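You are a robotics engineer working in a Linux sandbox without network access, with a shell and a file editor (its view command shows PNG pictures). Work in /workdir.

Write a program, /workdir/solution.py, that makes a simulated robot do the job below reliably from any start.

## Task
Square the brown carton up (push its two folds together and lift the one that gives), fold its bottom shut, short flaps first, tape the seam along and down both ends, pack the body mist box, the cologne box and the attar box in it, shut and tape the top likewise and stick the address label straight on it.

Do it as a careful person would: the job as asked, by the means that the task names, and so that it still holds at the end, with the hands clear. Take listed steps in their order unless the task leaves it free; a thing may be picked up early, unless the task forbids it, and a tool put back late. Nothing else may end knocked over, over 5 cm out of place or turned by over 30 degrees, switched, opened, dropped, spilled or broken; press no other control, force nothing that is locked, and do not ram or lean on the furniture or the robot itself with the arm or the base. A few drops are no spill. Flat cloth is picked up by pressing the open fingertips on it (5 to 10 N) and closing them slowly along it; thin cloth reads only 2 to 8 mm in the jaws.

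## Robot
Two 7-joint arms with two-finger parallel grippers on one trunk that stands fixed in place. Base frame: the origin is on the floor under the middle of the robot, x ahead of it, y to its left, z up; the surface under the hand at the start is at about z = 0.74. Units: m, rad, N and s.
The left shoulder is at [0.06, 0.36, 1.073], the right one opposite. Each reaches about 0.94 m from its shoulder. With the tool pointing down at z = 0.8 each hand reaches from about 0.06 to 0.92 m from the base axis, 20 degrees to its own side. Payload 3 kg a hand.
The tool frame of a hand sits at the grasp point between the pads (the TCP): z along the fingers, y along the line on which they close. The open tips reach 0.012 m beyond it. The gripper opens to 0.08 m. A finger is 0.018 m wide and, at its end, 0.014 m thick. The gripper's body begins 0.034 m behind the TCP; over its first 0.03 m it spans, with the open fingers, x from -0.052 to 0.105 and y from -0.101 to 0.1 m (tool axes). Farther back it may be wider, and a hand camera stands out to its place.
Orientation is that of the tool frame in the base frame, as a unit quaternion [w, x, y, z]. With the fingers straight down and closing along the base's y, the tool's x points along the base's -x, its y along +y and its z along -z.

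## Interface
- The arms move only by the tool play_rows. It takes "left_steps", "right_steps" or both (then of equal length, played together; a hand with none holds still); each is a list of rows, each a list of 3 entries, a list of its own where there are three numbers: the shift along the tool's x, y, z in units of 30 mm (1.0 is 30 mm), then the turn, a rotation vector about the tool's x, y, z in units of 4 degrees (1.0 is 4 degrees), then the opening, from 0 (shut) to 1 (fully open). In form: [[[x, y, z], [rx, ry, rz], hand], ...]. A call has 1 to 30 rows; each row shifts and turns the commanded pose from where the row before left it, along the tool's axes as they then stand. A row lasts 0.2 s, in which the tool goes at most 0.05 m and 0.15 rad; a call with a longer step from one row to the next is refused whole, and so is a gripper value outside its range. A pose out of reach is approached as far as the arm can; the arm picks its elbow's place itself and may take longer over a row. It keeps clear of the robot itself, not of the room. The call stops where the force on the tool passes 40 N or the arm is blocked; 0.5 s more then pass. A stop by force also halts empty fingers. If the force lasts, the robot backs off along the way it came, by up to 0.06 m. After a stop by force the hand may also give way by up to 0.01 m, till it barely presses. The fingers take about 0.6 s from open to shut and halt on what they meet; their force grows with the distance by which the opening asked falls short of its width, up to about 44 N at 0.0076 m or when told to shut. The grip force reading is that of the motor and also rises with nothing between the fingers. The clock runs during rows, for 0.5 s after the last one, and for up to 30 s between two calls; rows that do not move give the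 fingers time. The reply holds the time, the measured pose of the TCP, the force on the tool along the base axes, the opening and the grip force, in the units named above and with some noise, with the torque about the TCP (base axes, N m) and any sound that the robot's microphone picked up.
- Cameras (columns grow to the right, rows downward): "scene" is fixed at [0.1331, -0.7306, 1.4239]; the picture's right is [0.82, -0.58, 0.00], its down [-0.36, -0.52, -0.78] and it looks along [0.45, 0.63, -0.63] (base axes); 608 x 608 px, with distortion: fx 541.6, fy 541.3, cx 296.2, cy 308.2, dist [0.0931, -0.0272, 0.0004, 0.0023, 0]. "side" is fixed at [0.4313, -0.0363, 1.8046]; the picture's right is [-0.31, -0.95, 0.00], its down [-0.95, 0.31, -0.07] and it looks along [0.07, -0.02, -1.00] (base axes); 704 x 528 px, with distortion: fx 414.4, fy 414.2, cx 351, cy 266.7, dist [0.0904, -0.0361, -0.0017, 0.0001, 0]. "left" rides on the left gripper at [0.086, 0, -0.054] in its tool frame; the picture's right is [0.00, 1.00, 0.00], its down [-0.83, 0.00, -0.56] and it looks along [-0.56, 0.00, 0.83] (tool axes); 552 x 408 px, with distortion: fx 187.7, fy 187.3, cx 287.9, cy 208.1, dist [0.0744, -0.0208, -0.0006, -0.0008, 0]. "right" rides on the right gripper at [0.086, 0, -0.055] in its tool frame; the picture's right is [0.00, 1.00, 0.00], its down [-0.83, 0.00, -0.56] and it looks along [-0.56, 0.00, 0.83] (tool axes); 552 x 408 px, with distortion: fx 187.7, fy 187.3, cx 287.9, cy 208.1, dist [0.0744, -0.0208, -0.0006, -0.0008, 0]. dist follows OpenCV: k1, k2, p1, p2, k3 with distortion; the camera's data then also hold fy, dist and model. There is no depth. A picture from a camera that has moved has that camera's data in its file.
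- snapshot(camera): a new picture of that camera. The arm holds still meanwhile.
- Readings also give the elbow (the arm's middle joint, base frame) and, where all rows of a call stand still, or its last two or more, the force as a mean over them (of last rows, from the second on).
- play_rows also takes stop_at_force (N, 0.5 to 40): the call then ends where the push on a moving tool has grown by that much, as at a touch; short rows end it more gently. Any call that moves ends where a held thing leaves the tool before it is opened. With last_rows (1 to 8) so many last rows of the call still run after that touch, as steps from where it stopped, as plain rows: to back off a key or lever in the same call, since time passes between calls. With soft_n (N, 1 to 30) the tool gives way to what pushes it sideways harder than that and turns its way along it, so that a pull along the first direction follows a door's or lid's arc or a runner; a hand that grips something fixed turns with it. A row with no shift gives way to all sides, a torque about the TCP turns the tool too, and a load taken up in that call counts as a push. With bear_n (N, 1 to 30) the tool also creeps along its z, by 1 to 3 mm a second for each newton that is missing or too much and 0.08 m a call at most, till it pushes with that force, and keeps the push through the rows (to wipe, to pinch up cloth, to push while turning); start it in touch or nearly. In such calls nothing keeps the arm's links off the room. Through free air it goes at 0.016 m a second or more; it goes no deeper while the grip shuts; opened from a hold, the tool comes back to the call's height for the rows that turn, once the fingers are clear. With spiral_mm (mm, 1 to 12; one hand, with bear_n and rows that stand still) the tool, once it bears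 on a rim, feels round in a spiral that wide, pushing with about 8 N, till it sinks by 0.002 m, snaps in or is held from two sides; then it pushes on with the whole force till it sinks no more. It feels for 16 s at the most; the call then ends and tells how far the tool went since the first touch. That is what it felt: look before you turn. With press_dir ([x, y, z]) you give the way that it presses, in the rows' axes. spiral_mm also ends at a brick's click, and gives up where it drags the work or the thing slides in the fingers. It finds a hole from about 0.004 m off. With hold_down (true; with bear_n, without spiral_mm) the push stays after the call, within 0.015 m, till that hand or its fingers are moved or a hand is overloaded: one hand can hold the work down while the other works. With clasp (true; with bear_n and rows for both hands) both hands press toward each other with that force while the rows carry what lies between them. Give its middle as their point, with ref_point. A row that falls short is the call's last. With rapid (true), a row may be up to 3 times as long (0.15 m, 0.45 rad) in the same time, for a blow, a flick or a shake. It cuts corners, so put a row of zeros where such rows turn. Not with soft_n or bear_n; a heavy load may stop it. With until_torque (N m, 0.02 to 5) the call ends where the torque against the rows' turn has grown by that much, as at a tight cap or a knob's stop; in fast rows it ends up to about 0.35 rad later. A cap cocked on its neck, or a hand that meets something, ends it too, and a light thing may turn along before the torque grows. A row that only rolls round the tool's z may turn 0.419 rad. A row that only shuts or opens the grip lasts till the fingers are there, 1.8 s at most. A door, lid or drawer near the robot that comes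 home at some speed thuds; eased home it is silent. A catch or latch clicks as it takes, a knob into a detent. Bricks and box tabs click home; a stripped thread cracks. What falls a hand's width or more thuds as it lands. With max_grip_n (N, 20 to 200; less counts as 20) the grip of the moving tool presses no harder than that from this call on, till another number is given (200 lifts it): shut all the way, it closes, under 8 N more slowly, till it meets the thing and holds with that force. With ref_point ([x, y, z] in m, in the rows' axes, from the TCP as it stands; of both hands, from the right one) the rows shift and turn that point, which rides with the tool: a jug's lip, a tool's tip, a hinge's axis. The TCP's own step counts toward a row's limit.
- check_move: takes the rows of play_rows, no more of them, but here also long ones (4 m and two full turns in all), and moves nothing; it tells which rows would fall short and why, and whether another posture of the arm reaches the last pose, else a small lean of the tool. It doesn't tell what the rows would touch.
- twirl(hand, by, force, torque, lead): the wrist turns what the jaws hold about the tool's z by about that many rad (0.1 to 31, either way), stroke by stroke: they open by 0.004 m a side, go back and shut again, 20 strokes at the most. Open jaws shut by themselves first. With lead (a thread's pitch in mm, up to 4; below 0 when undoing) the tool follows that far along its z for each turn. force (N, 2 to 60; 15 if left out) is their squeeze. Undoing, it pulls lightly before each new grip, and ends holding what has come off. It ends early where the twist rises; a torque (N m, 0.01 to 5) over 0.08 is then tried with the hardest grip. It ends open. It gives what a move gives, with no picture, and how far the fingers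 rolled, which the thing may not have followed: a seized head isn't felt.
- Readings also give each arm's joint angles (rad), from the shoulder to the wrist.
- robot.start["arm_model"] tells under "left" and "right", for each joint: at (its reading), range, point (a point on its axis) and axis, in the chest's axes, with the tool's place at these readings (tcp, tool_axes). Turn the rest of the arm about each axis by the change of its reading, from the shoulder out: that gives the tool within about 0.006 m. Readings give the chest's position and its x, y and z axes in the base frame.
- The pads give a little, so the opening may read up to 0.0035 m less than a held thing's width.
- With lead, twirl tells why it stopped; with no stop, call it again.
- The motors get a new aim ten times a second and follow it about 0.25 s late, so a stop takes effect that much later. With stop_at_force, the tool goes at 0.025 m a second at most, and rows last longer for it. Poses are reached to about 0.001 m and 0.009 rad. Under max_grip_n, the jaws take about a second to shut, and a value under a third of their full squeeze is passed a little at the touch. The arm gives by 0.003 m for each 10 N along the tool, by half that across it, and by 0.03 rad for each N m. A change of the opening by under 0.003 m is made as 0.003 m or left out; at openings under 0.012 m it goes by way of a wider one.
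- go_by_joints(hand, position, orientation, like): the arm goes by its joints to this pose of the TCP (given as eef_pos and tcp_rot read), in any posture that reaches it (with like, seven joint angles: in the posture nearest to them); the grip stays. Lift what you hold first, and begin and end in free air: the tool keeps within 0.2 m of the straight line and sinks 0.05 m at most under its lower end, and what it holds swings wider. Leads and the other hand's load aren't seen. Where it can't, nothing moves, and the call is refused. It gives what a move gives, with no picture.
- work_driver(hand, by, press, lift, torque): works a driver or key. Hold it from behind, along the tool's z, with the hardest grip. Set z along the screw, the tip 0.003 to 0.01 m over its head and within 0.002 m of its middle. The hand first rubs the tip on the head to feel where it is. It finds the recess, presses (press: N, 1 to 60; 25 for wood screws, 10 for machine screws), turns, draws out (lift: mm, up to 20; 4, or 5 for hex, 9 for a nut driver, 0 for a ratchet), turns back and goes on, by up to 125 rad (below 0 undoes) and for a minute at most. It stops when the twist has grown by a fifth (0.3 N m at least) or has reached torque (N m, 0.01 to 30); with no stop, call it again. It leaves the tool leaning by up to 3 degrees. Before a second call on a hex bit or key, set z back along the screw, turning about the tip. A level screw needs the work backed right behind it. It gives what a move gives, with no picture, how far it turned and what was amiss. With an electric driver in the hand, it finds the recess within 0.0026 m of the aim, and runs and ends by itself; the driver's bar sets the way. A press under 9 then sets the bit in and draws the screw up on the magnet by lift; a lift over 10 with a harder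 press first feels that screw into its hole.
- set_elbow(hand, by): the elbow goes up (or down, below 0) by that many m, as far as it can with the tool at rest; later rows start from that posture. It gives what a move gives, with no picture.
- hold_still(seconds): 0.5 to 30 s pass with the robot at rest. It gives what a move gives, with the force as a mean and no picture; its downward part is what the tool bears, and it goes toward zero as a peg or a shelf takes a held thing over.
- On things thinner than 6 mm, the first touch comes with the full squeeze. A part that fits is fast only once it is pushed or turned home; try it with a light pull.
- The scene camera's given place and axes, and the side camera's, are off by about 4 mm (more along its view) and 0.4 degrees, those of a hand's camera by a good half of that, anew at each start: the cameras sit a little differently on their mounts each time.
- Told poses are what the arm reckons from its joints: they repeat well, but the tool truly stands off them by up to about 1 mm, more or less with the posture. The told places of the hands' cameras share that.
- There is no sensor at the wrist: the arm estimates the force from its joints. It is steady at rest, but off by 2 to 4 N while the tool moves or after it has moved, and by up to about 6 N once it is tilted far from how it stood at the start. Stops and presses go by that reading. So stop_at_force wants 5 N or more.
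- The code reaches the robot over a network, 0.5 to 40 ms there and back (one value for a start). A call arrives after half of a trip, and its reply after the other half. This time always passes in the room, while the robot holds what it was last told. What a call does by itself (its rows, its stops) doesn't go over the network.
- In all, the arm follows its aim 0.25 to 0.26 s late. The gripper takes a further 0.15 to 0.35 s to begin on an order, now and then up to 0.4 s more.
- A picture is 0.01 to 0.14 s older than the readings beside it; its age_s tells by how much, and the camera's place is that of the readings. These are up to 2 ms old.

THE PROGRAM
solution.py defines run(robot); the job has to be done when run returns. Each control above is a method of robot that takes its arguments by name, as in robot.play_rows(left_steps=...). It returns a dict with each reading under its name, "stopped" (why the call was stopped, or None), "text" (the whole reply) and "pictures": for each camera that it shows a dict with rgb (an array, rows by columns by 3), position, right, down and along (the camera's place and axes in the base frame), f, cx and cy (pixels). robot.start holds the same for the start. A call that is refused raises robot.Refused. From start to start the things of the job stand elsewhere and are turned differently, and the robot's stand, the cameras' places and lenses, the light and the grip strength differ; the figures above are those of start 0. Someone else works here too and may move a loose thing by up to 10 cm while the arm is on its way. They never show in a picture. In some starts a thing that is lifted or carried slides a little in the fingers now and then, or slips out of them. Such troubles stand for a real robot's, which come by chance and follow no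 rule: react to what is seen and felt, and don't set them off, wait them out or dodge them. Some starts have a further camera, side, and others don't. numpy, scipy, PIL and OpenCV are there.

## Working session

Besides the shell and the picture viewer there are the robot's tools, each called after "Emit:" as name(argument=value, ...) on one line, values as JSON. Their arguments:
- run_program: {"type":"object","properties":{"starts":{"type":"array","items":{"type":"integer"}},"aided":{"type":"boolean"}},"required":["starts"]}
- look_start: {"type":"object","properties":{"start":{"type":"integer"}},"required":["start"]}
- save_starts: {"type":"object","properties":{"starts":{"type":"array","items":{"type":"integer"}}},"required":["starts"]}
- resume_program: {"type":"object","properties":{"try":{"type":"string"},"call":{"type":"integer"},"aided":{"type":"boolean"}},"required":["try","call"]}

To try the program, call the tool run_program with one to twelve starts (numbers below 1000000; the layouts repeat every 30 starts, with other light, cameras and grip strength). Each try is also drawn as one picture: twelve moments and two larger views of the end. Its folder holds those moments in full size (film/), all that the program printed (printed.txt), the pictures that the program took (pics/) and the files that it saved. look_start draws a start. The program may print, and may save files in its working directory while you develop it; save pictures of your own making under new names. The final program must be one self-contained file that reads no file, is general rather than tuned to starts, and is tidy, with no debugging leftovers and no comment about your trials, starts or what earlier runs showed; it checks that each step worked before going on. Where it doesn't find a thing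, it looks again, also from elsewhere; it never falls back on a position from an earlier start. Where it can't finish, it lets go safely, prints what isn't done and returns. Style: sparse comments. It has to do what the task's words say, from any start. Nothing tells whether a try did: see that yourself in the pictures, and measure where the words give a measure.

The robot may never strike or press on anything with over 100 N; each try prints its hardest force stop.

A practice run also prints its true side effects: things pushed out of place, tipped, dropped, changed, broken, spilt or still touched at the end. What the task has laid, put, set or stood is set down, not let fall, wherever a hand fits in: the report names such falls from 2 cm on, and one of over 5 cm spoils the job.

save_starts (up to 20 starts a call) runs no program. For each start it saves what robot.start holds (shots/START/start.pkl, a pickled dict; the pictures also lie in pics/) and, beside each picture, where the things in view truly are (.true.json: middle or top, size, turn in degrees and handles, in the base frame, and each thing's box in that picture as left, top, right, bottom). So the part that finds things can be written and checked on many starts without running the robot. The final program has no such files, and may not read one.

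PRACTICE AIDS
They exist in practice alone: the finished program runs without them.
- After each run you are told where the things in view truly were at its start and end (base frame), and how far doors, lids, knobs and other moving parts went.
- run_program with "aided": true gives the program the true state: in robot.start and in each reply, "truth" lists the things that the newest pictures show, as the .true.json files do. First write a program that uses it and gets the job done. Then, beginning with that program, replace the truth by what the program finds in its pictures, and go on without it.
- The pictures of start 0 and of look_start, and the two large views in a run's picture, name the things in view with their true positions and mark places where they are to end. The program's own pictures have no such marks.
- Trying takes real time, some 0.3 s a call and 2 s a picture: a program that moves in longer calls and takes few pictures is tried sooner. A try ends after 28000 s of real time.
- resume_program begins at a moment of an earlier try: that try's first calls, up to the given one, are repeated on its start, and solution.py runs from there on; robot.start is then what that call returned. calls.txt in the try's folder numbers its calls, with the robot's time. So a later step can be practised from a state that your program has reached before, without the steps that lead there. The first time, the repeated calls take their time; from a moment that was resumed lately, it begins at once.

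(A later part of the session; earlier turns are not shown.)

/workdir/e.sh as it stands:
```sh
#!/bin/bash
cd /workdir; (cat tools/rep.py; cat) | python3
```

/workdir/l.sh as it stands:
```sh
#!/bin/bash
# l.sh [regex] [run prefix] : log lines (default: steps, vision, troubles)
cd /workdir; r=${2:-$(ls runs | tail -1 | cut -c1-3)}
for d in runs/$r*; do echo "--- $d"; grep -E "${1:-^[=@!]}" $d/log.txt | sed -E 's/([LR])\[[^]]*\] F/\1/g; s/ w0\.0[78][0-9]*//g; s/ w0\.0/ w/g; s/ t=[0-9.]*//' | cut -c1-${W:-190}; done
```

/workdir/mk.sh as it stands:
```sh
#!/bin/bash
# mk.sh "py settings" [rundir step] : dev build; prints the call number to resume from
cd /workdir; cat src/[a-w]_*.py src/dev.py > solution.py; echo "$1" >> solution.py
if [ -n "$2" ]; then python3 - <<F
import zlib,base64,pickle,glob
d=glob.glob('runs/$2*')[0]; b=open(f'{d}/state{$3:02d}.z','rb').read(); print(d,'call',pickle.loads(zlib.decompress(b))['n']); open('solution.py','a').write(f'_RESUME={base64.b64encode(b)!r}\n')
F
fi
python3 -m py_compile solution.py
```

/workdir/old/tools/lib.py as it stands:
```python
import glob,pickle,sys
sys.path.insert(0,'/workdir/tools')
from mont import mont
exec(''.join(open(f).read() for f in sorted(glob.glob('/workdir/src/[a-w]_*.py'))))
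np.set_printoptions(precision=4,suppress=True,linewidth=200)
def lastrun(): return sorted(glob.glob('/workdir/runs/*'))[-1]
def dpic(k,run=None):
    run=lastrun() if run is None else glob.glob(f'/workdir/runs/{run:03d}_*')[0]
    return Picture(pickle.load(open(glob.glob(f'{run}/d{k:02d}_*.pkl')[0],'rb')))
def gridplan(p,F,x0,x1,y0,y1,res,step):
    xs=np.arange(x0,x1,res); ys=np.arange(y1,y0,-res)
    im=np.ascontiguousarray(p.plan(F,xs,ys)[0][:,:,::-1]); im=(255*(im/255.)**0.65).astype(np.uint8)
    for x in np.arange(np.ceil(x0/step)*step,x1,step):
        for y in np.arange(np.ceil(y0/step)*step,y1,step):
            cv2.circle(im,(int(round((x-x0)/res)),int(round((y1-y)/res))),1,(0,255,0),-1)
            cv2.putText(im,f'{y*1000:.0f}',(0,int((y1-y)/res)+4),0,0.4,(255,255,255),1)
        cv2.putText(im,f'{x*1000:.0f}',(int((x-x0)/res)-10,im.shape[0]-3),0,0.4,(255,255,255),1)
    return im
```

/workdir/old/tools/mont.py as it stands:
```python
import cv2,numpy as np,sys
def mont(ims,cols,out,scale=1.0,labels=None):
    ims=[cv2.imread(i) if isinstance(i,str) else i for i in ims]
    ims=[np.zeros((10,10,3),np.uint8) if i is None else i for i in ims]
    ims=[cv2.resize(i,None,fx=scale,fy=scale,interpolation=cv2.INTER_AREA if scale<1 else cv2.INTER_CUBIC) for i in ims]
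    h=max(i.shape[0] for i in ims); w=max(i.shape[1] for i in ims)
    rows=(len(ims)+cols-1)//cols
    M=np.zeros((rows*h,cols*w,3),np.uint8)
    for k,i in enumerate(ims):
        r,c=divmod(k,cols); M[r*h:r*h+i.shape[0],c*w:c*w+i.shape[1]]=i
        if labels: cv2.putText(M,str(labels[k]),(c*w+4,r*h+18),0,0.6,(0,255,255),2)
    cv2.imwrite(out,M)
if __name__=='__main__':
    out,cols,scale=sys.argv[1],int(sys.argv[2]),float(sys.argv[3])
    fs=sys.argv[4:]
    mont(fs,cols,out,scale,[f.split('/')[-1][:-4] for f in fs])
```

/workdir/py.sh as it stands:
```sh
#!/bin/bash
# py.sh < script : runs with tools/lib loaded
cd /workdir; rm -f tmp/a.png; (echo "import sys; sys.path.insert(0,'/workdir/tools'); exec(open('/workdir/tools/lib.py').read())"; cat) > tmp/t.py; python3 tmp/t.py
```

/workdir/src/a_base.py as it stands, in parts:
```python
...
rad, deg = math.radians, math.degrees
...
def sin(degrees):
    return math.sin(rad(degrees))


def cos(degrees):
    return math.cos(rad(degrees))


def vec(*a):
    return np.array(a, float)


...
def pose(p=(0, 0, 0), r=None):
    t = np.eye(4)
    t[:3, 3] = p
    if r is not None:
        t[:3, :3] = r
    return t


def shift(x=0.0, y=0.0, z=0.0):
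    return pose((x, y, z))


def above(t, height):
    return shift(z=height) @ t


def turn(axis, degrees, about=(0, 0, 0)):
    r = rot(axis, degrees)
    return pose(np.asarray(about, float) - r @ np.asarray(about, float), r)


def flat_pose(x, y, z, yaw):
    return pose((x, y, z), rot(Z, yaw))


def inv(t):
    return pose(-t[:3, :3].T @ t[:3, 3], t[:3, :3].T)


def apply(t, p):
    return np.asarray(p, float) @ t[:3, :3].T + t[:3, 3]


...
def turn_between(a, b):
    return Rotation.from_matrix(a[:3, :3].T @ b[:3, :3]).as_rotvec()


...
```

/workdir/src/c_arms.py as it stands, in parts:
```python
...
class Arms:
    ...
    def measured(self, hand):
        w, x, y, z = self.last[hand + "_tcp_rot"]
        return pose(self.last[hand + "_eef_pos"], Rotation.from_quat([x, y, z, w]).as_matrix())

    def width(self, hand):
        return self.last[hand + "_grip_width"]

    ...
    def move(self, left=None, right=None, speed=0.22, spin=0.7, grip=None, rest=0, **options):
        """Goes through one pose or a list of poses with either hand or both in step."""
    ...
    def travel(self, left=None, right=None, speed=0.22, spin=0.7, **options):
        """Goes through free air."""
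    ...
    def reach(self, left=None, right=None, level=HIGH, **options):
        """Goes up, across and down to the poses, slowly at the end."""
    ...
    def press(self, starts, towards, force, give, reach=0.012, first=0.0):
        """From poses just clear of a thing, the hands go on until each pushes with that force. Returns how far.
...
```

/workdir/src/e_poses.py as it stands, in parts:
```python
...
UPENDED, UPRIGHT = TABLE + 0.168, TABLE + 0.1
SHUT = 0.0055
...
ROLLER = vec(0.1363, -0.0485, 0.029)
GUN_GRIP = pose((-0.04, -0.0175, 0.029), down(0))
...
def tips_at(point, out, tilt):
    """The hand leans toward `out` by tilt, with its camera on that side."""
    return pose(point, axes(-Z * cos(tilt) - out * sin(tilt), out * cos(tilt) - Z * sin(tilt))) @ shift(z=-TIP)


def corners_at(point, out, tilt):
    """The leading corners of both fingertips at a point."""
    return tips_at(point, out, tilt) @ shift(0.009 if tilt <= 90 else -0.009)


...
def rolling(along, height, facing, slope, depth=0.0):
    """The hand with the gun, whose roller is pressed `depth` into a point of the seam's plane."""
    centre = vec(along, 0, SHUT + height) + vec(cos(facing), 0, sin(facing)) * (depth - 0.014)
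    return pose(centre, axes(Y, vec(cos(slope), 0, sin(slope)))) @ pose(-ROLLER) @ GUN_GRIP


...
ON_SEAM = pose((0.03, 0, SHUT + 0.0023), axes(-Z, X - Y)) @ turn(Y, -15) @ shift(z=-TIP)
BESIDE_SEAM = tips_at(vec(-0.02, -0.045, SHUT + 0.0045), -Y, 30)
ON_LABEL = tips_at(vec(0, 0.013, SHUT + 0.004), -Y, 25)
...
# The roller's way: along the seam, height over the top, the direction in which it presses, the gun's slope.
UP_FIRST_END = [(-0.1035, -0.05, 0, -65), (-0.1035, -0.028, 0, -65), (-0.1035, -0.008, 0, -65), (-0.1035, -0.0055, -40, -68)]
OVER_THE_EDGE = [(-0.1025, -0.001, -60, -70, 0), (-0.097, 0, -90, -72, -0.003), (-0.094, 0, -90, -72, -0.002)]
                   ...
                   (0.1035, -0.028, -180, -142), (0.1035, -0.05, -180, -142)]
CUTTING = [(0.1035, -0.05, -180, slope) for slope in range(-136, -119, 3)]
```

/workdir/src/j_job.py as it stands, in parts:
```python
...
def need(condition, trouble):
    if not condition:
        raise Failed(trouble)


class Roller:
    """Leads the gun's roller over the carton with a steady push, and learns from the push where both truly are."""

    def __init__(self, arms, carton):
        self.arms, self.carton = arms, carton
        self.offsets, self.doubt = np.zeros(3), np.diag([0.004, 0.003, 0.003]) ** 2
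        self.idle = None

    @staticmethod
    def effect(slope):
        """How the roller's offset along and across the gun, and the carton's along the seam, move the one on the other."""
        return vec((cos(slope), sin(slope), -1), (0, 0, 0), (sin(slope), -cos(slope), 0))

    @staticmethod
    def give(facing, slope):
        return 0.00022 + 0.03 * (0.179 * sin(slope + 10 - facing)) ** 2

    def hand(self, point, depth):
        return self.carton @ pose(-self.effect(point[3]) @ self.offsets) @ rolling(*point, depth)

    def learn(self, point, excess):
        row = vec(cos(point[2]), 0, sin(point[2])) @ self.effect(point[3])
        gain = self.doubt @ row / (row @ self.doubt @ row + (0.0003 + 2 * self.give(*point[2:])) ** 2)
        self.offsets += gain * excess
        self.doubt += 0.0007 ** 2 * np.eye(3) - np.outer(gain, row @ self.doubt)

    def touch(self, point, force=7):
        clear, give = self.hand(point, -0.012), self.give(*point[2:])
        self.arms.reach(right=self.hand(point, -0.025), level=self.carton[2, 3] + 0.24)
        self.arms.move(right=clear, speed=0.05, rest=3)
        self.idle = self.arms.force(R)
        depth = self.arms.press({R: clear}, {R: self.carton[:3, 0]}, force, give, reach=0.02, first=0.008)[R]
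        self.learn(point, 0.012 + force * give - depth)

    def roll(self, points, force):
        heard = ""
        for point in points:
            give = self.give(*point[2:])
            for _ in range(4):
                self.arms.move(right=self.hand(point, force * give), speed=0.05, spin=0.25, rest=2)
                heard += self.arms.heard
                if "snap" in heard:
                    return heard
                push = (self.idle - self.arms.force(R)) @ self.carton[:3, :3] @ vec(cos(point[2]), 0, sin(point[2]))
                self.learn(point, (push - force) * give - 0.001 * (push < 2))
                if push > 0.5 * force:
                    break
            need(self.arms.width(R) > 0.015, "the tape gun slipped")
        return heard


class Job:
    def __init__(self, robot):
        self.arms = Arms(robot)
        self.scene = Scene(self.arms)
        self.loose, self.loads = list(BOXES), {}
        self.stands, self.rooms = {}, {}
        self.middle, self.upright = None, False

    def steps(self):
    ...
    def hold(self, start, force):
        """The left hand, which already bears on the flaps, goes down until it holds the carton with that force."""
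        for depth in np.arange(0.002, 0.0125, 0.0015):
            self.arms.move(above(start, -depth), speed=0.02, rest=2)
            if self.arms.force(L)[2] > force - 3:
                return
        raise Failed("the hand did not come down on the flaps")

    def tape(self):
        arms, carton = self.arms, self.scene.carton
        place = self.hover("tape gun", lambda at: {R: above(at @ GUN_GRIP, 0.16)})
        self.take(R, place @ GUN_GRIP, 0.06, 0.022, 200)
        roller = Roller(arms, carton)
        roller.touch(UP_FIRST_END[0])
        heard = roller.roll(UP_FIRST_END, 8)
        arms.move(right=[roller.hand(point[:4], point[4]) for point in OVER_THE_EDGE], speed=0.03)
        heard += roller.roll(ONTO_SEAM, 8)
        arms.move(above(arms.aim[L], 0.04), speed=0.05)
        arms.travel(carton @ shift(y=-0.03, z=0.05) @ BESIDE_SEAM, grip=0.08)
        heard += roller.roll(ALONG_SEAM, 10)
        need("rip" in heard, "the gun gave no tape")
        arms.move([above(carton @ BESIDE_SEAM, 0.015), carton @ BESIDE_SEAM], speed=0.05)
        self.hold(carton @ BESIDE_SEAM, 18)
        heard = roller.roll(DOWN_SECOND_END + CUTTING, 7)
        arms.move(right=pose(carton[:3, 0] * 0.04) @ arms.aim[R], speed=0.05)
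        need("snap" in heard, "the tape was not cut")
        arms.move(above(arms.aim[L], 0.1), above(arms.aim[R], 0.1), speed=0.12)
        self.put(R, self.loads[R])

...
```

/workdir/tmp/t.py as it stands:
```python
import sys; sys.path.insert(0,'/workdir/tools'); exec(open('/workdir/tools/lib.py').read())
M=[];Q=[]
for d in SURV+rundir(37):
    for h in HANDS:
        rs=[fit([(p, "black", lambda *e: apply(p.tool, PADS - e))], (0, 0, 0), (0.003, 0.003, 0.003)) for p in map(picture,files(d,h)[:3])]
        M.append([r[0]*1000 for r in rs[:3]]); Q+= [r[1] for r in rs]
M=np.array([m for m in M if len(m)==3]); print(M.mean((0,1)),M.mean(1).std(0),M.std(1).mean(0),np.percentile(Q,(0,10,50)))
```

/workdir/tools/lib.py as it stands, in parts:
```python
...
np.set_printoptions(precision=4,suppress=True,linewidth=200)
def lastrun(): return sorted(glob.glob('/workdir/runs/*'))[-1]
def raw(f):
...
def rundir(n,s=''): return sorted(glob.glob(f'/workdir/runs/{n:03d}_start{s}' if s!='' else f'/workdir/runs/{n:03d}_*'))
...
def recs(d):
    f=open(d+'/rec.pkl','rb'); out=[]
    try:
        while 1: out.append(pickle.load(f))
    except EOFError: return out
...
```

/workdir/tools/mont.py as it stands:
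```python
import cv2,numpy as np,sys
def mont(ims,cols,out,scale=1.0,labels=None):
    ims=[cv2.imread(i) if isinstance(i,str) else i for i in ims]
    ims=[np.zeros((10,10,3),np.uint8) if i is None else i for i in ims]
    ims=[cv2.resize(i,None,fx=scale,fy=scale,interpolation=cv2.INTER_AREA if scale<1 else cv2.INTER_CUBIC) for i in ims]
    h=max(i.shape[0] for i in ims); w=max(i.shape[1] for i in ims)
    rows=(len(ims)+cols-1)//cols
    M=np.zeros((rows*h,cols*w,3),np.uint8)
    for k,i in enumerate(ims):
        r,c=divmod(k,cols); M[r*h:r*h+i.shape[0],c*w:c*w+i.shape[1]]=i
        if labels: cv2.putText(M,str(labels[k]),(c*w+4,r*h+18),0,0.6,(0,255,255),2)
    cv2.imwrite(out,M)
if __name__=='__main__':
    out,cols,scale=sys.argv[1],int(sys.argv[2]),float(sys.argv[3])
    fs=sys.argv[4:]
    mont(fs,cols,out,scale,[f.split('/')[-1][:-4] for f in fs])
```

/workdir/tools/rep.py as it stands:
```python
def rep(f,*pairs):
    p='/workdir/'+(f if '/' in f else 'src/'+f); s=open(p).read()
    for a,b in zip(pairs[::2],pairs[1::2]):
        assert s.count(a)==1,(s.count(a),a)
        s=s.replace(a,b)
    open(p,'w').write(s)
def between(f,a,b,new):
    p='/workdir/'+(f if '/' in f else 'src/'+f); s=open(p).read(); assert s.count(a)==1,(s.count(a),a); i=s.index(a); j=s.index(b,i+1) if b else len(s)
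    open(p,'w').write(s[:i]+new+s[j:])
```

```bash
cd /workdir && cat >> tools/lib.py <<'E'
def meas(r,h): return pose(r[h+'_eef_pos'],Rotation.from_quat(np.roll(r[h+'_tcp_rot'],-1)).as_matrix())
def state(d,k):
    import zlib; return pickle.loads(zlib.decompress(open(f'{d}/state{k:02d}.z','rb').read()))
def track(d):
    k=int(sorted(glob.glob(d+'/state*.z'))[0][-4:-2]); aim=dict(state(d,k)['arms']['aim'])
    for name,kw,r in recs(d):
        for h in HANDS:
            for m,s,_ in kw.get(h+'_steps',[]): aim[h]=aim[h]@pose(np.array(m)*0.03,Rotation.from_rotvec(np.radians(s)*4).as_matrix())
            if r['stopped'] and h+'_steps' in kw: aim[h]=meas(r,h)
        yield r,dict(aim),kw
E
./py.sh <<'E'
K=flat_pose(0.453,-0.028,UPENDED+SHUT,-144.3)
for r,aim,kw in track(rundir(38)[0]):
    if 142<=r['call']<=170 and 'right_steps' in kw:
        m=meas(r,R); rol=inv(GUN_GRIP)@pose(ROLLER); a,b=[(inv(K)@t@rol)[[0,2],3]*1000 for t in (aim[R],m)]
        print(r['call'],'cmd',a.round(1),'arm',b.round(1),'rot',round(turn_between(aim[R],m)[2],3),'F',(np.array(r['right_wrist_force'])@K[:3,:3]).round(1),'T',(np.array(r['right_wrist_torque'])@K[:3,:3]).round(2),r['right_grip_width'])
E
```

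```text
142 cmd [-143.3  -50. ] arm [-143.5  -49.8] rot 0.001 F [ 2.  -2.4 -5.4] T [-0.06  0.03 -0.2 ] 0.0221
143 cmd [-130.3  -50. ] arm [-130.   -49.4] rot 0.002 F [ 1.3 -1.7 -4.3] T [-0.24 -0.   -0.29] 0.0221
144 cmd [-130.3  -50. ] arm [-130.   -49.5] rot 0.002 F [ 1.3 -1.7 -4.6] T [-0.26 -0.02 -0.29] 0.0221
145 cmd [-118.7  -50. ] arm [-120.1  -49.3] rot -0.003 F [-0.9 -2.7 -4.6] T [-0.29  0.05 -0.11] 0.0221
146 cmd [-115.4  -50. ] arm [-120.   -51.1] rot -0.019 F [-2.7 -2.4 -3.7] T [-0.19  0.56 -0.39] 0.0221
147 cmd [-113.3  -50. ] arm [-119.3  -52.2] rot -0.027 F [-4.5 -2.5 -4.1] T [-0.27  0.81 -0.35] 0.0221
148 cmd [-112.2  -49.9] arm [-118.1  -51.4] rot -0.026 F [-4.3 -2.1 -4.7] T [-0.25  0.99 -0.18] 0.0221
149 cmd [-111.2  -28. ] arm [-116.5  -30.4] rot -0.025 F [-4.  -2.3 -5.6] T [-0.25  0.7  -0.33] 0.0223
150 cmd [-110.1   -8.1] arm [-115.7  -10.2] rot -0.027 F [-4.1 -2.5 -5.5] T [-0.21  0.85 -0.42] 0.0223
151 cmd [-111.     1.7] arm [-115.     0.1] rot -0.019 F [-2.5 -3.3 -5.7] T [-0.28  0.52 -0.32] 0.0223
152 cmd [-110.4   -1.7] arm [-114.8   -2.6] rot -0.02 F [-3.4 -1.4 -3.7] T [ 0.03  0.68 -0.16] 0.0223
153 cmd [-110.    -2.4] arm [-114.7   -3. ] rot -0.019 F [-3.9 -2.  -3.1] T [ 0.03  0.66 -0.15] 0.0223
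154 cmd [-91.5  11.2] arm [-99.4   9.7] rot -0.033 F [-6.6 -2.3 -3.1] T [-0.23  1.19 -0.14] 0.0237
155 cmd [-91.5   5.8] arm [-98.9   4.4] rot -0.032 F [-5.9 -3.5 -3. ] T [ 0.05  1.12 -0.08] 0.0237
156 cmd [-93.8   2.7] arm [-98.8   1.8] rot -0.023 F [-2.8 -2.8 -4.3] T [ 0.02  0.85 -0.17] 0.0237
157 cmd [-95.    0.3] arm [-98.9  -0.1] rot -0.017 F [-2.1 -2.6 -2.9] T [ 0.14  0.64 -0.15] 0.0237
158 cmd [-95.5  -1.5] arm [-98.9  -1.7] rot -0.013 F [-1.6 -2.7 -3.8] T [ 0.05  0.65 -0.17] 0.0237
159 cmd [-70.9  -3.8] arm [-80.   -6.4] rot -0.043 F [-6.9 -3.3 -3. ] T [-0.11  1.17 -0.08] 0.0262
160 cmd [-71.3  -5.6] arm [-80.  -8.] rot -0.04 F [-5.7 -2.1 -2.8] T [-0.03  1.42 -0.13] 0.0262
161 cmd [-71.5  -7.3] arm [-80.   -9.9] rot -0.039 F [-4.9 -1.7 -3.1] T [ 0.05  1.   -0.36] 0.0262
162 cmd [-71.7  -9.1] arm [-80.1 -11.5] rot -0.042 F [-6.2 -2.6 -3.9] T [-0.25  1.28 -0.05] 0.0262
166 cmd [-54.7 -10.7] arm [-54.8 -10.2] rot 0.003 F [ 1.6 -2.9 -4.5] T [-0.2  -0.03 -0.36] 0.0221
167 cmd [-53.7 -13.3] arm [-53.4 -12.7] rot 0.004 F [ 2.  -2.4 -4.3] T [-0.23 -0.23 -0.36] 0.0221
168 cmd [-53.1 -15.7] arm [-53.5 -14.5] rot 0.004 F [ 1.8 -2.5 -3.3] T [-0.06 -0.15 -0.06] 0.0221
169 cmd [-52.9 -17.8] arm [-53.3 -16.5] rot 0.004 F [ 1.9 -2.2 -3. ] T [ 0.08 -0.17 -0.03] 0.0221
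170 cmd [-37.8 -18.6] arm [-37.7 -18.4] rot 0.004 F [ 0.8 -2.3 -4.7] T [-0.17 -0.14 -0.25] 0.0221
```

```bash
cd /workdir && ./e.sh <<'E'
between('e_poses.py','UP_FIRST_END = [','CUTTING =','''UP_FIRST_END = [(-0.1035, height, 0, -65) for height in (-0.052, -0.03, -0.008)]
ONTO_SEAM = [(-0.094, 0, -90, -74), (-0.08, 0, -90, -76), (-0.06, 0, -90, -80)]
ALONG_SEAM = [(along, 0, -90, slope) for along, slope in ((-0.025, -92), (0.01, -103), (0.045, -115), (0.075, -127), (0.097, -138))]
DOWN_SECOND_END = [(0.1, -0.003, -135, -142), *((0.1035, height, -180, -142) for height in (-0.008, -0.03, -0.052))]
''')
rep('e_poses.py','CUTTING = [(0.1035, -0.05, -180','CUTTING = [(0.1035, -0.052, -180','BESIDE_SEAM = tips_at(vec(-0.02, -0.045, SHUT + 0.0045), -Y, 30)','BESIDE_SEAM = corners_at(vec(0, -0.057, SHUT), -Y, 42)')
between('j_job.py','''    @staticmethod
    def give''','class Job','''    @staticmethod
    def lever(point):
        return 0.179 * sin(point[3] + 10 - point[2])

    def give(self, point):
        return 0.00025 + 0.033 * self.lever(point) ** 2

    def hand(self, point, force=0.0, clear=0.0):
        """The pose to ask for, so that the arm, yielding to the force, has the roller at the point."""
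        t = rolling(*point, 0.00025 * force - clear)
        bend = turn(Y, deg(0.033 * force * self.lever(point)), t[:3, 3])
        return self.carton @ pose(-self.effect(point[3]) @ self.offsets) @ bend @ t

    def learn(self, point, excess):
        row = vec(cos(point[2]), 0, sin(point[2])) @ self.effect(point[3])
        gain = self.doubt @ row / (row @ self.doubt @ row + (0.0004 + self.give(point)) ** 2)
        self.offsets += gain * excess
        self.doubt += 0.0006 ** 2 * np.eye(3) - np.outer(gain, row @ self.doubt)

    def touch(self, point, force=4):
        clear, give = self.hand(point, clear=0.012), self.give(point)
        self.arms.reach(right=self.hand(point, clear=0.025), level=self.carton[2, 3] + 0.24)
        self.arms.move(right=clear, speed=0.05, rest=3)
        self.idle = self.arms.force(R)
        depth = self.arms.press({R: clear}, {R: self.carton[:3, 0]}, force, give, reach=0.02, first=0.008)[R]
        self.learn(point, 0.012 + force * give - depth)

    def push(self, point):
        """From the force reading, and on a long lever rather from how far the roller lags."""
        arms, give = self.arms, self.give(point)
        lag = np.subtract(*(apply(t @ inv(GUN_GRIP), ROLLER) for t in (arms.aim[R], arms.measured(R))))
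        force = np.average([self.idle - arms.force(R), lag / give], 0, [0.0007 ** 2, give ** 2])
        return force @ self.carton[:3, :3] @ vec(cos(point[2]), 0, sin(point[2]))

    def roll(self, points):
        for point in points:
            force = 0.68 / max(0.065, abs(self.lever(point)))  # more would pry the gun out of the fingers
            for _ in range(5):
                self.arms.move(right=self.hand(point, force), speed=0.05, spin=0.25, rest=2)
                self.heard += self.arms.heard
                if "snap" in self.heard:
                    return
                push = self.push(point)
                self.learn(point, (push - force) * self.give(point) - 0.001 * (push < 1.5))
                if push > 0.6 * force:
                    break
            need(push > 1.5 and self.arms.width(R) > 0.015, "the roller lost the carton")

    def hop(self):
        """Goes lightly over the first edge, where the roller would dig into the ends of the flaps."""
        self.arms.move(right=[self.hand((-0.1035, -0.004, -20, -66), 3), self.hand((-0.1035, -0.001, -45, -68), clear=0.001),
                              self.hand((-0.1, 0, -75, -71), clear=0.004), self.hand(ONTO_SEAM[0], clear=0.004)], speed=0.03)


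''')
rep('j_job.py','self.idle = None','self.idle, self.heard = None, ""')
between('j_job.py','        heard = roller.roll(UP_FIRST_END','        arms.move(above(arms.aim[L], 0.1)','''        roller.roll(UP_FIRST_END)
        roller.hop()
        roller.roll(ONTO_SEAM)
        arms.move(above(arms.aim[L], 0.04), speed=0.05)
        arms.travel(carton @ shift(0.03, -0.04, 0.05) @ BESIDE_SEAM, grip=0.08)
        arms.move([above(carton @ BESIDE_SEAM, 0.015), carton @ BESIDE_SEAM], speed=0.05)
        self.hold(carton @ BESIDE_SEAM, 16)
        roller.roll(ALONG_SEAM + DOWN_SECOND_END)
        need("rip" in roller.heard and "snap" not in roller.heard, "the gun gave no tape")
        roller.roll(CUTTING)
        arms.move(right=pose(carton[:3, 0] * 0.04) @ arms.aim[R], speed=0.05)
        need("snap" in roller.heard, "the tape was not cut")
''')
E
cat tools/stubs.py | head -60; OMP_NUM_THREADS=1 UPTO=4 python3 tools/dry.py 13 8 2>&1 | grep -v "rear~" | cut -c1-170 | tail -30
```

```text
def need(c,t): pass
def _shoot(self,*hands): self.arms.robot.pics+=len(hands); return [None]*len(hands)
def _table(self,p): self.near,self.left,self.bare=LAYOUT['near'],LAYOUT['left'],LAYOUT['bare']
def _see(self,name,pictures,within=9):
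    if name not in self.places: self.places[name]=LAYOUT['places'][name]
    if name=='label': self.places['feeder']=self.places[name]
    return True
Scene.shoot,Scene.see_table,Scene.see=_shoot,_table,_see
Scene.see_carton=lambda self,p: True
def _press(self,starts,towards,force,give,reach=0.012,first=0.0):
    d=first+force*give; self.move(**starts,speed=0.05); self.move(**{h:pose(towards[h]*d)@starts[h] for h in starts},speed=0.015,rest=4); return {h:d for h in starts}
Arms.press=_press
Job.check_load=lambda *a: None
def _hold(self,start,force): self.arms.move(above(start,-0.003),speed=0.02,rest=12)
Job.hold=_hold
def _roll(self,points,force):
    for p in points[:9]: self.arms.move(right=self.hand(p,0),speed=0.05,spin=0.25,rest=2)
    return ''
Roller.roll=_roll; Roller.learn=lambda *a: None
multiprocessing.pool.RemoteTraceback: 
"""
Traceback (most recent call last):
  File "/workdir/tools/dry.py", line 123, in dry
    try: step()
         ~~~~^^
  File "<string>", line 1264, in shut
  File "<string>", line 1306, in tape
TypeError: _roll() missing 1 required positional argument: 'force'
"""

The above exception was the direct cause of the following exception:

Traceback (most recent call last):
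  File "/workdir/tools/dry.py", line 132, in <module>
    for r in p.starmap(dry,[(n,up) for n in a],1): print(r)
             ~~~~~~~~~^^^^^^^^^^^^^^^^^^^^^^^^^^^
TypeError: _roll() missing 1 required positional argument: 'force'
```

```bash
cd /workdir && sed -i 's/def _roll(self,points,force):/def _roll(self,points):/; s/for p in points\[:9\]:/for p in points[:3 if points is CUTTING else 99]:/' tools/stubs.py; OMP_NUM_THREADS=1 UPTO=4 python3 tools/dry.py 13 8 2>&1 | grep -v "rear~" | cut -c1-170 | tail -30; ./mk.sh "_STRICT=True; _PEEK=range(12)" 038_start13 3; wc -l runs/038*/calls.txt; head -3 runs/038*/calls.txt
```

```text
== 13 near 0.27 t=302 calls=149 pics=20 jumps=11 cpu=17 b(0.44,0.01,-144)0.7 e(0.46,0.01,-144)1.0 t(0.50,0.10,-176)1.0 p(0.49,0.07,-144)1.0 t(0.48,0.07,-84)1.0
  3.tape:343<shut l.q4=0.00
  3.tape:344<shut l.q6=0.01
  3._hold:-953<tape l.q6=0.00
== 8 near 0.33 t=284 calls=141 pics=20 jumps=7 cpu=14 b(0.49,-0.08,-152)0.7 e(0.55,-0.08,-144)1.0 t(0.46,0.10,-168)0.9 p(0.49,0.07,-144)1.0 t(0.51,0.07,-84)1.0
runs/038_start13 call 87
225 runs/038_start13/calls.txt
1 1.0 s play_rows
2 3.2 s play_rows
3 3.2 s snapshot
```

```bash
cd /workdir && ./e.sh <<'E'
rep('j_job.py','shift(0.03, -0.04, 0.05) @ BESIDE_SEAM','shift(0, -0.01, 0.04) @ BESIDE_SEAM')
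rep('e_poses.py','vec(0, -0.057, SHUT), -Y, 42)','vec(0, -0.058, SHUT), -Y, 36)')
E
OMP_NUM_THREADS=1 UPTO=4 python3 tools/dry.py 13 0 2>&1 | cut -c1-170 | tail -30; ./mk.sh "_STRICT=True; _PEEK=range(12)" 038_start13 3
```

```text
== 13 near 0.27 t=301 calls=149 pics=20 jumps=11 cpu=21 b(0.44,0.01,-144)0.7 e(0.46,0.01,-144)1.0 t(0.50,0.10,-176)1.0 p(0.49,0.07,-144)1.0 t(0.48,0.07,-84)1.0
  3.fold_long:311<shut r.rear~neck=4
  3.fold_long:312<shut l.rear~rear=7
== 0 near 0.27 t=304 calls=147 pics=20 jumps=9 cpu=22 b(0.44,0.01,-144)0.7 e(0.46,0.01,-144)1.0 t(0.50,0.07,-176)1.0 p(0.49,0.07,-144)1.0 t(0.48,0.07,-84)1.0
  3.fold_long:311<shut r.rear~neck=4
  3.fold_long:312<shut l.rear~rear=7
runs/038_start13 call 87
```

Emit:
resume_program(try="038_start13", call=87, aided=true)

```text
start 13: the program ran to its end; ended at 341 s after 84 calls; force stops 0; side effects: wk carton is still touched; wk carton front bottom is still touched; wk gun is still touched; picture: runs/039_start13/film.png
truly, at the start (base frame, m): brown carton middle [0.447, -0.113, 0.742], turned -93.0 degrees; body mist box middle [0.374, 0.104, 0.758], turned 26.0 degrees; brown carton inside top [0.402, -0.11, 0.813], turned -93.0 degrees; cologne box middle [0.481, 0.102, 0.758], turned 171.0 degrees; attar box middle [0.411, 0.231, 0.758], turned 61.0 degrees; address label middle [0.619, -0.047, 0.815], turned -107.0 degrees; brown carton back top flap middle [0.525, -0.257, 0.751], turned to 0.0 degrees (shut 90.0, open 0.0); brown carton back wall middle [0.439, -0.253, 0.751], turned to 178.0 degrees (shut 90.0, open 0.0); brown carton right top flap middle [0.52, -0.287, 0.744], turned to -0.0 degrees (shut 90.0, open 0.0); brown carton right wall middle [0.438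, -0.283, 0.744], turned to 2.0 degrees (shut 90.0, open 0.0); brown carton front top flap middle [0.533, -0.118, 0.742], turned to 0.0 degrees (shut 90.0, open 0.0); brown carton left top flap middle [0.531, -0.087, 0.748], turned to 0.0 degrees (shut 90.0, open 0.0); brown carton left wall middle [0.448, -0.083, 0.748], turned to 2.0 degrees (shut 90.0, open 0.0); brown carton back bottom flap middle [0.353, -0.248, 0.751], turned to 0.0 degrees (shut 90.0, open 0.0); brown carton right bottom flap middle [0.355, -0.278, 0.744], turned to -0.0 degrees (shut 90.0, open 0.0); brown carton front bottom flap middle [0.361, -0.108, 0.742], turned to 0.0 degrees (shut 90.0, open 0.0)
truly, at the end (base frame, m): brown carton middle [0.409, 0.028, 0.861], turned -145.0 degrees; body mist box middle [0.729, 0.221, 0.758], turned 0.0 degrees; brown carton inside top [0.45, -0.031, 0.906], turned -145.0 degrees; cologne box middle [0.76, 0.37, 0.758], turned 180.0 degrees; attar box middle [0.399, 0.4, 0.758], turned 90.0 degrees; address label middle [0.619, -0.047, 0.815], turned -107.0 degrees; brown carton front bottom flap middle [0.43, -0.002, 0.912], turned to 90.3 degrees (shut 90.0, open 0.0); red tape gun middle [0.308, -0.132, 1.041], turned 36.0 degrees; brown carton right bottom flap middle [0.397, -0.067, 0.908], turned to 90.3 degrees (shut 90.0, open 0.0); brown carton left bottom flap middle [0.507, 0.007, 0.908], turned to 90.1 degrees (shut 90.0, open 0.0); brown carton back bottom flap middle [0.475, -0.058, 0.912], turned to 90.3 degrees (shut 90.0, open 0.0); brown carton right wall middle [0.369, -0.088, 0.861], turned to 92.0 degrees (shut 90.0, open 0.0); brown carton left wall middle [0.536, 0.028, 0.861], turned to 92.0 degrees (shut 90.0, open 0.0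); brown carton front top flap middle [0.41, 0.027, 0.775], turned to 0.7 degrees (shut 90.0, open 0.0); brown carton back wall middle [0.496, -0.087, 0.861], turned to 88.0 degrees (shut 90.0, open 0.0); brown carton right top flap middle [0.369, -0.088, 0.779], turned to -0.0 degrees (shut 90.0, open 0.0)
truly, parts that move: brown carton back top flap turns from 90 (shut) to 0 (open) degrees: 0 at the start, 0 to 8.7 on the way, 1 at the end; brown carton back wall turns from 90 (shut) to 0 (open) degrees: 178 at the start, 82.6 to 178 on the way, 88 at the end; brown carton right top flap turns from 90 (shut) to 0 (open) degrees: -0 at the start, -0 to -0 on the way, -0 at the end; brown carton right wall turns from 90 (shut) to 0 (open) degrees: 2 at the start, 2 to 97.4 on the way, 92 at the end; brown carton front top flap turns from 90 (shut) to 0 (open) degrees: 0 at the start, -0.4 to 3.3 on the way, 0.7 at the end; brown carton left top flap turns from 90 (shut) to 0 (open) degrees: 0 at the start, 0 to 0 on the way, 0 at the end; brown carton left wall turns from 90 (shut) to 0 (open) degrees: 2 at the start, 2 to 97.4 on the way, 92 at the end; brown carton back bottom flap turns from 90 (shut) to 0 (open) degrees: 0 at the start, -0.1 to 90.4 on the way, 90.3 at the end
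Stopped at 3 shutting and taping the bottom Failed('the roller lost the carton')
```

```bash
cd /workdir && cat > tools/roll.py <<'E'
exec(open('/workdir/tools/lib.py').read())
import re
d=glob.glob('/workdir/runs/'+sys.argv[1]+'*')[0] if len(sys.argv)>1 else lastrun(); lo,hi=(map(int,sys.argv[2:4]) if len(sys.argv)>2 else (0,9999))
log=open(d+'/log.txt').read().split('\n'); Ks={}; tail={}
for l in log:
    if l.startswith('@carton') and 'NOT' not in l: K=eval(re.search(r'\(.*?\)',l)[0])
    m=re.match(r'!?#(\d+) ',l)
    if m and 'K' in dir(): Ks[int(m[1])]=K; tail[int(m[1])]=re.sub(r'gun=\S+|heard: |\|','',re.split(r' w0\.\d+',l)[-1]).strip()[:70]
top=None
for r,aim,kw in track(d):
    if lo<=r['call']<=hi and 'tape' in r['where']+'tape'*('roll' in r['where']) and not re.match('hover|take|put',r['where']):
        if 'right_steps' not in kw: print(r['call'],'L',np.round(r['left_wrist_force']).astype(int).tolist(),tail[r['call']]); continue
        m=meas(r,R); rol=inv(GUN_GRIP)@pose(ROLLER); k=Ks[r['call']]
        if 'touch' in r['where']: top=UPENDED if (m@rol)[2,3]>0.83 else UPRIGHT
        K=flat_pose(*k[:2],top+SHUT,k[2]); a,b=[(inv(K)@t@rol)[[0,2],3]*1000 for t in (aim[R],m)]
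        print(r['call'],r['where'][:4],b.round().astype(int).tolist(),'lag',(a-b).round(1).tolist(),'F',(np.array(r['right_wrist_force'])@K[:3,:3]).round().astype(int).tolist(),round(r['right_grip_width']*1e4),tail[r['call']])
E
python3 tools/roll.py | tr -d ','
```

```text
138 touc [105 234] lag [-0.4 0.0] F [0 -1 -6] 221 
139 touc [-144 87] lag [1.5 0.9] F [1 -1 -5] 221 
140 L [-1 -1 17] 
141 touc [-142 -51] lag [-0.2 -0.8] F [0 -2 -4] 221 
142 touc [-130 -51] lag [-0.1 -0.6] F [1 -3 -3] 221 
143 touc [-130 -51] lag [-0.1 -0.6] F [1 -3 -3] 221 
144 touc [-120 -51] lag [0.5 -0.5] F [1 -2 -4] 221 
145 touc [-119 -53] lag [2.9 0.9] F [-1 -3 -4] 221 
146 touc [-119 -54] lag [4.0 1.7] F [-2 -3 -4] 221 
147 roll [-119 -51] lag [4.6 1.5] F [-3 -2 -5] 221 
148 roll [-118 -29] lag [4.3 1.6] F [-3 -3 -4] 221 rip
149 roll [-119 -7] lag [4.7 1.7] F [-3 -2 -5] 221 rip
150 hop. [-95 18] lag [0.2 0.0] F [0 -2 -6] 221 rip
151 roll [-96 17] lag [-2.0 -6.5] F [0 -2 7] 221 
152 roll [-83 17] lag [-1.4 -5.4] F [0 -3 6] 221 rip
153 roll [-63 17] lag [-1.0 -5.3] F [-1 -3 7] 221 rip
154 L [0 0 -2] 
155 L [1 -1 -3] 
156 L [0 0 -3] 
157 L [0 1 -4] 
158 L [7 5 30] 
159 L [6 4 34] 
160 roll [-27 17] lag [0.6 -4.4] F [0 -2 6] 221 rip
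161 roll [7 18] lag [3.6 -4.7] F [-1 -3 8] 221 rip
162 roll [44 17] lag [4.6 -4.8] F [-1 -3 7] 221 rip
163 roll [75 17] lag [5.0 -4.8] F [0 -2 5] 218 rip
164 roll [97 16] lag [4.2 -4.5] F [0 -2 4] 218 rip
165 roll [103 15] lag [5.5 -7.3] F [1 -2 6] 221 
166 roll [108 4] lag [5.5 -7.8] F [3 -3 9] 233 
167 roll [105 5] lag [4.1 -6.1] F [2 -3 5] 233 
168 roll [101 4] lag [3.8 -5.2] F [3 -2 5] 233 
169 roll [98 5] lag [3.5 -5.2] F [3 -3 4] 233 rip
170 roll [95 5] lag [2.9 -5.0] F [3 -3 4] 233 
```

```bash
cd /workdir && ./e.sh <<'E'
rep('e_poses.py','corners_at(vec(0, -0.058, SHUT), -Y, 36)','tips_at(vec(0, -0.053, SHUT + 0.005), -Y, 36)','(depth - 0.014)','(depth - 0.0155)',
'DOWN_SECOND_END = [(0.1, -0.003, -135, -142), *((0.1035, height, -180, -142) for height in (-0.008, -0.03, -0.052))]','DOWN_SECOND_END = [(0.1035, height, -180, -142) for height in (-0.011, -0.032, -0.052)]',
'(0.097, -138)','(0.098, -138)')
between('j_job.py','    def hop(self)','class Job','''    def hop(self, *points):
        """Goes round an edge without pressing, since the roller would catch on the ends of the flaps."""
        self.arms.move(right=[self.hand(point, clear=clear) for *point, clear in points], speed=0.03)


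''')
rep('j_job.py','roller.hop()','roller.hop(*ROUND_FIRST_EDGE)','''        roller.roll(ALONG_SEAM + DOWN_SECOND_END)
''','''        roller.roll(ALONG_SEAM)
        roller.hop(*ROUND_SECOND_EDGE)
        roller.roll(DOWN_SECOND_END)
''')
rep('e_poses.py','CUTTING = [','''ROUND_FIRST_EDGE = [(-0.1035, -0.004, -20, -66, -0.003), (-0.1035, -0.001, -45, -68, 0), (-0.1, 0, -75, -71, 0.004),
                    (*ONTO_SEAM[0], 0.004)]
ROUND_SECOND_EDGE = [(0.1035, 0, -100, -140, 0), (0.1035, 0, -140, -142, 0.003), (0.1035, -0.003, -180, -142, 0.006),
                     (*DOWN_SECOND_END[0], 0.005)]
CUTTING = [''')
E
./mk.sh "_STRICT=True; _PEEK=range(12)" 038_start13 3
```

```text
runs/038_start13 call 87
```

Emit:
resume_program(try="038_start13", call=87, aided=true)

```text
start 13: the program ran to its end; ended at 743 s after 284 calls; force stops 0; side effects: wk carton back top is still touched; wk gun is still touched; attar box was let fall 2 cm into its place; picture: runs/040_start13/film.png
truly, at the start (base frame, m): brown carton middle [0.447, -0.113, 0.742], turned -93.0 degrees; body mist box middle [0.374, 0.104, 0.758], turned 26.0 degrees; brown carton inside top [0.402, -0.11, 0.813], turned -93.0 degrees; cologne box middle [0.481, 0.102, 0.758], turned 171.0 degrees; attar box middle [0.411, 0.231, 0.758], turned 61.0 degrees; address label middle [0.619, -0.047, 0.815], turned -107.0 degrees; brown carton back top flap middle [0.525, -0.257, 0.751], turned to 0.0 degrees (shut 90.0, open 0.0); brown carton back wall middle [0.439, -0.253, 0.751], turned to 178.0 degrees (shut 90.0, open 0.0); brown carton right top flap middle [0.52, -0.287, 0.744], turned to -0.0 degrees (shut 90.0, open 0.0); brown carton right wall middle [0.438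, -0.283, 0.744], turned to 2.0 degrees (shut 90.0, open 0.0); brown carton front top flap middle [0.533, -0.118, 0.742], turned to 0.0 degrees (shut 90.0, open 0.0); brown carton left top flap middle [0.531, -0.087, 0.748], turned to 0.0 degrees (shut 90.0, open 0.0); brown carton left wall middle [0.448, -0.083, 0.748], turned to 2.0 degrees (shut 90.0, open 0.0); brown carton back bottom flap middle [0.353, -0.248, 0.751], turned to 0.0 degrees (shut 90.0, open 0.0); brown carton right bottom flap middle [0.355, -0.278, 0.744], turned to -0.0 degrees (shut 90.0, open 0.0); brown carton front bottom flap middle [0.361, -0.108, 0.742], turned to 0.0 degrees (shut 90.0, open 0.0)
truly, at the end (base frame, m): brown carton middle [0.513, 0.028, 0.792], turned -176.0 degrees; cologne box middle [0.562, 0.108, 0.765], turned -171.0 degrees; attar box middle [0.504, 0.114, 0.761], turned -177.0 degrees; address label middle [0.619, -0.047, 0.815], turned -107.0 degrees; brown carton back top flap middle [0.506, 0.136, 0.843], turned to 90.3 degrees (shut 90.0, open 0.0); red tape gun middle [0.312, 0.092, 0.959], turned 3.0 degrees; brown carton back wall middle [0.504, 0.171, 0.792], turned to 90.1 degrees (shut 90.0, open 0.0); brown carton left top flap middle [0.575, 0.104, 0.839], turned to 90.0 degrees (shut 90.0, open 0.0); brown carton right top flap middle [0.443, 0.095, 0.839], turned to 90.0 degrees (shut 90.0, open 0.0); brown carton front top flap middle [0.511, 0.064, 0.843], turned to 90.3 degrees (shut 90.0, open 0.0); brown carton back bottom flap middle [0.506, 0.136, 0.742], turned to 90.0 degrees (shut 90.0, open 0.0); brown carton left wall middle [0.61, 0.106, 0.792], turned to 89.9 degrees (shut 90.0, open 0.0); brown carton right wall middle [0.407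, 0.093, 0.792], turned to 89.9 degrees (shut 90.0, open 0.0); brown carton left bottom flap middle [0.575, 0.104, 0.745], turned to 89.7 degrees (shut 90.0, open 0.0); brown carton right bottom flap middle [0.443, 0.095, 0.745], turned to 89.7 degrees (shut 90.0, open 0.0); brown carton front bottom flap middle [0.511, 0.064, 0.742], turned to 90.0 degrees (shut 90.0, open 0.0)
truly, parts that move: brown carton back top flap turns from 90 (shut) to 0 (open) degrees: 0 at the start, -78.6 to 90.3 on the way, 90.3 at the end; brown carton back wall turns from 90 (shut) to 0 (open) degrees: 178 at the start, 87.4 to 178 on the way, 90.1 at the end; brown carton right top flap turns from 90 (shut) to 0 (open) degrees: -0 at the start, -98.9 to 140.7 on the way, 90 at the end; brown carton right wall turns from 90 (shut) to 0 (open) degrees: 2 at the start, 2 to 92.6 on the way, 89.9 at the end; brown carton front top flap turns from 90 (shut) to 0 (open) degrees: 0 at the start, -80.7 to 90.4 on the way, 90.3 at the end; brown carton left top flap turns from 90 (shut) to 0 (open) degrees: 0 at the start, -98.2 to 140.7 on the way, 90 at the end; brown carton left wall turns from 90 (shut) to 0 (open) degrees: 2 at the start, 2 to 92.6 on the way, 89.9 at the end; brown carton back bottom flap turns from 90 (shut) to 0 (open) degrees: 0 at the start, 0 to 90.4 on the way, 90 at the end
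Stopped at 10 shutting and taping the top Failed('the gun gave no tape')
```

```bash
cd /workdir && python3 tools/roll.py 040 156 190 | tr -d ','; ./l.sh
```

```text
156 L [-1 0 -4] 
157 L [1 -1 -2] 
158 L [1 0 -3] 
159 L [1 1 -1] 
160 L [2 0 4] 
161 L [2 1 10] 
162 L [2 1 13] 
--- runs/040_start13
== 3 shutting and taping the bottom call 87 real 0
@carton 2 s0.38 0.90 0.90 (0.463,0.011,-134) err -1,-1,-0.3 skew 1 [80, 81, 1, -1]
@carton 4 s0.39 0.84 0.84 (0.441,-0.020,-144) err -0,0,0.4 skew 0 [79, 81, 1, 0]
@carton 6 s0.48 0.79 0.81 (0.452,-0.028,-145) err -0,2,1.1 skew 2 [84, 89, 89, 89]
@see tape gun s0.92 0.92 (0.586,-0.521,-2) err -0,-1,-0.4
== 4 turning the carton over call 186 real 214
@carton 10 s0.46 0.83 0.83 (0.451,-0.029,-145) err -0,-0,1.0 skew 2 [83, 84, 83, 85]
== 5 opening the top call 207 real 257
@carton 13 s0.40 0.71 0.71 (0.486,0.100,-83) err -0,-0,0.2 skew -3 [0, 0, 0, 1]
@carton 15 s0.37 0.82 0.80 (0.497,0.070,-143) err -1,0,0.6 skew -2 [-2, 2, -1, -1]
@carton 17 s0.26 0.65 0.13 (0.483,0.087,-141) err -0,-0,-0.4 skew -1 [-51, -52, -41, -42]
== 6 packing the body mist box call 236 real 314
@see body mist box s0.70 1.00 0.93 0.95 0.36 (0.729,0.221,-90) err 0,0,0.3
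== 7 packing the cologne box call 250 real 338
@see cologne box s0.68 0.99 0.91 0.96 0.10 (0.759,0.370,-90) err -1,0,-0.1
== 8 packing the attar box call 264 real 364
@see attar box s0.69 0.80 0.83 0.82 0.30 (0.399,0.400,0) err 0,0,0.4
== 9 folding the short top flaps call 280 real 396
@carton 26 s0.23 0.78 0.17 (0.483,0.087,-141) err -0,-0,-0.4 skew -1 [-51, -51, -39, -42]
== 10 shutting and taping the top call 296 real 434
@carton 29 s0.40 0.91 0.91 (0.483,0.087,-142) err -0,1,0.3 skew -0 [81, 80, 3, 1]
@carton 31 s0.44 0.92 0.92 (0.509,0.100,-176) err 26,14,-34.3 skew 1 [79, 78, -1, 1]
@carton 33 s0.51 0.69 0.68 (0.509,0.101,-177) err 26,15,-35.1 skew 2 [85, 90, 92, 90]
@see tape gun s0.92 0.89 (0.585,-0.521,-3) err -0,-0,0.4
!FAILED the gun gave no tape ['shut']
!STOP 10 KeyError(Failed('the gun gave no tape'))Traceback (most recent call last):
  File "/workdir/tools/roll.py", line 15, in <module>
    K=flat_pose(*k[:2],top+SHUT,k[2]); a,b=[(inv(K)@t@rol)[[0,2],3]*1000 for t in (aim[R],m)]
                       ~~~^~~~~
TypeError: unsupported operand type(s) for +: 'NoneType' and 'float'
```

```bash
cd /workdir && sed -i "s/^top=None/top=UPENDED/; s/    if lo<=r\['call'\]<=hi and/    if 'touch' in r['where']: top=UPENDED if meas(r,R)[2,3]>0.975 else UPRIGHT\n    if lo<=r['call']<=hi and/" tools/roll.py; python3 tools/roll.py 040 166 182 | tr -d ','; python3 tools/roll.py 040 345 400 | tr -d ','; ls runs/040*/d*.png | sed 's/.*\///' | tr '\n' ' '; d=runs/040_start13; python3 tools/mont.py tmp/a.png 3 1 $d/d009*.png $d/d010*.png $d/d012*.png $d/d025*.png $d/d026*.png $d/d035*.png
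```

```text
166 roll [75 16] lag [4.0 -4.0] F [0 -2 4] 218 rip
167 roll [99 16] lag [2.9 -3.6] F [2 -2 4] 218 rip
168 hop. [125 -10] lag [-0.0 0.0] F [2 -2 -3] 221 
169 roll [119 -10] lag [-3.4 2.9] F [7 -2 -4] 221 rip
170 roll [118 -31] lag [-3.5 2.0] F [6 -3 -3] 221 rip
171 roll [119 -52] lag [-3.9 3.2] F [5 -3 -2] 221 rip
172 roll [117 -50] lag [-3.4 1.3] F [7 -2 -5] 221 
173 roll [117 -51] lag [-3.7 1.7] F [6 -2 -4] 221 
174 roll [118 -50] lag [-4.3 1.0] F [9 -2 -3] 221 snap
175 tape [153 -49] lag [0.8 -0.7] F [0 -2 -4] 221 
176 tape [153 52] lag [0.8 -1.5] F [2 -3 -4] 221 
346 touc [-175 165] lag [0.6 1.2] F [1 0 -5] 221 
347 touc [-145 20] lag [0.9 -0.6] F [4 0 -3] 221 
348 touc [-144 -50] lag [-0.7 -1.6] F [3 -1 -3] 221 
349 touc [-130 -51] lag [-1.1 -1.3] F [2 -2 -3] 221 
350 touc [-130 -51] lag [-1.0 -1.3] F [2 -2 -4] 221 
351 touc [-120 -51] lag [-0.7 -1.1] F [3 -2 -3] 221 
352 touc [-120 -52] lag [2.9 -0.1] F [0 -2 -4] 221 
353 touc [-120 -52] lag [4.2 -0.2] F [-2 -2 -4] 221 rip
354 roll [-120 -51] lag [4.7 1.4] F [0 -2 -3] 221 
355 roll [-120 -28] lag [5.0 0.3] F [-1 -1 -5] 221 snap rip
356 hop. [-94 21] lag [-0.1 -1.2] F [4 -2 -3] 221 rip
357 roll [-95 16] lag [-2.8 -4.5] F [3 -2 4] 221 rip
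358 L [0 0 0] 
359 L [1 2 -4] 
360 L [-1 2 -2] 
361 L [-1 0 -5] 
362 L [-1 0 -1] 
363 L [-3 0 2] 
364 L [-3 0 5] 
365 L [-5 0 11] 
366 L [-5 0 13] 
367 roll [-25 17] lag [-2.1 -4.2] F [3 0 5] 221 rip rip
368 hop. [43 7] lag [4.0 -6.4] F [2 -1 6] 239 rip rip rip
369 hop. [124 -9] lag [-0.3 -1.7] F [4 -1 -3] 221 rip rip
370 roll [118 -8] lag [-3.4 -0.2] F [8 -1 -3] 221 
d001_measure_carton.settle_left.png d002_measure_carton.settle_right.png d003_measure_carton.settle_left.png d004_measure_carton.settle_right.png d005_measure_carton.shut_right.png d006_measure_carton.shut_right.png d007_hover.tape_right.png d008_after3_scene.png d009_measure_carton.turn_over_left.png d010_measure_carton.turn_over_right.png d011_after4_scene.png d012_measure_carton.settle_left.png d013_measure_carton.settle_right.png d014_measure_carton.settle_left.png d015_measure_carton.settle_right.png d016_measure_carton.splay_left.png d017_measure_carton.splay_right.png d018_after5_scene.png d019_hover.take_box_left.png d020_after6_scene.png d021_hover.take_box_left.png d022_after7_scene.png d023_hover.take_box_left.png d024_after8_scene.png d025_measure_carton.fold_short_left.png d026_measure_carton.fold_short_right.png d027_after9_scene.png d028_measure_carton.settle_left.png d029_measure_carton.settle_right.png d030_measure_carton.settle_left.png d031_measure_carton.settle_right.png d032_measure_carton.shut_right.png d033_measure_carton.shut_right.png d034_hover.tape_right.png d035_fail_scene.png 
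```

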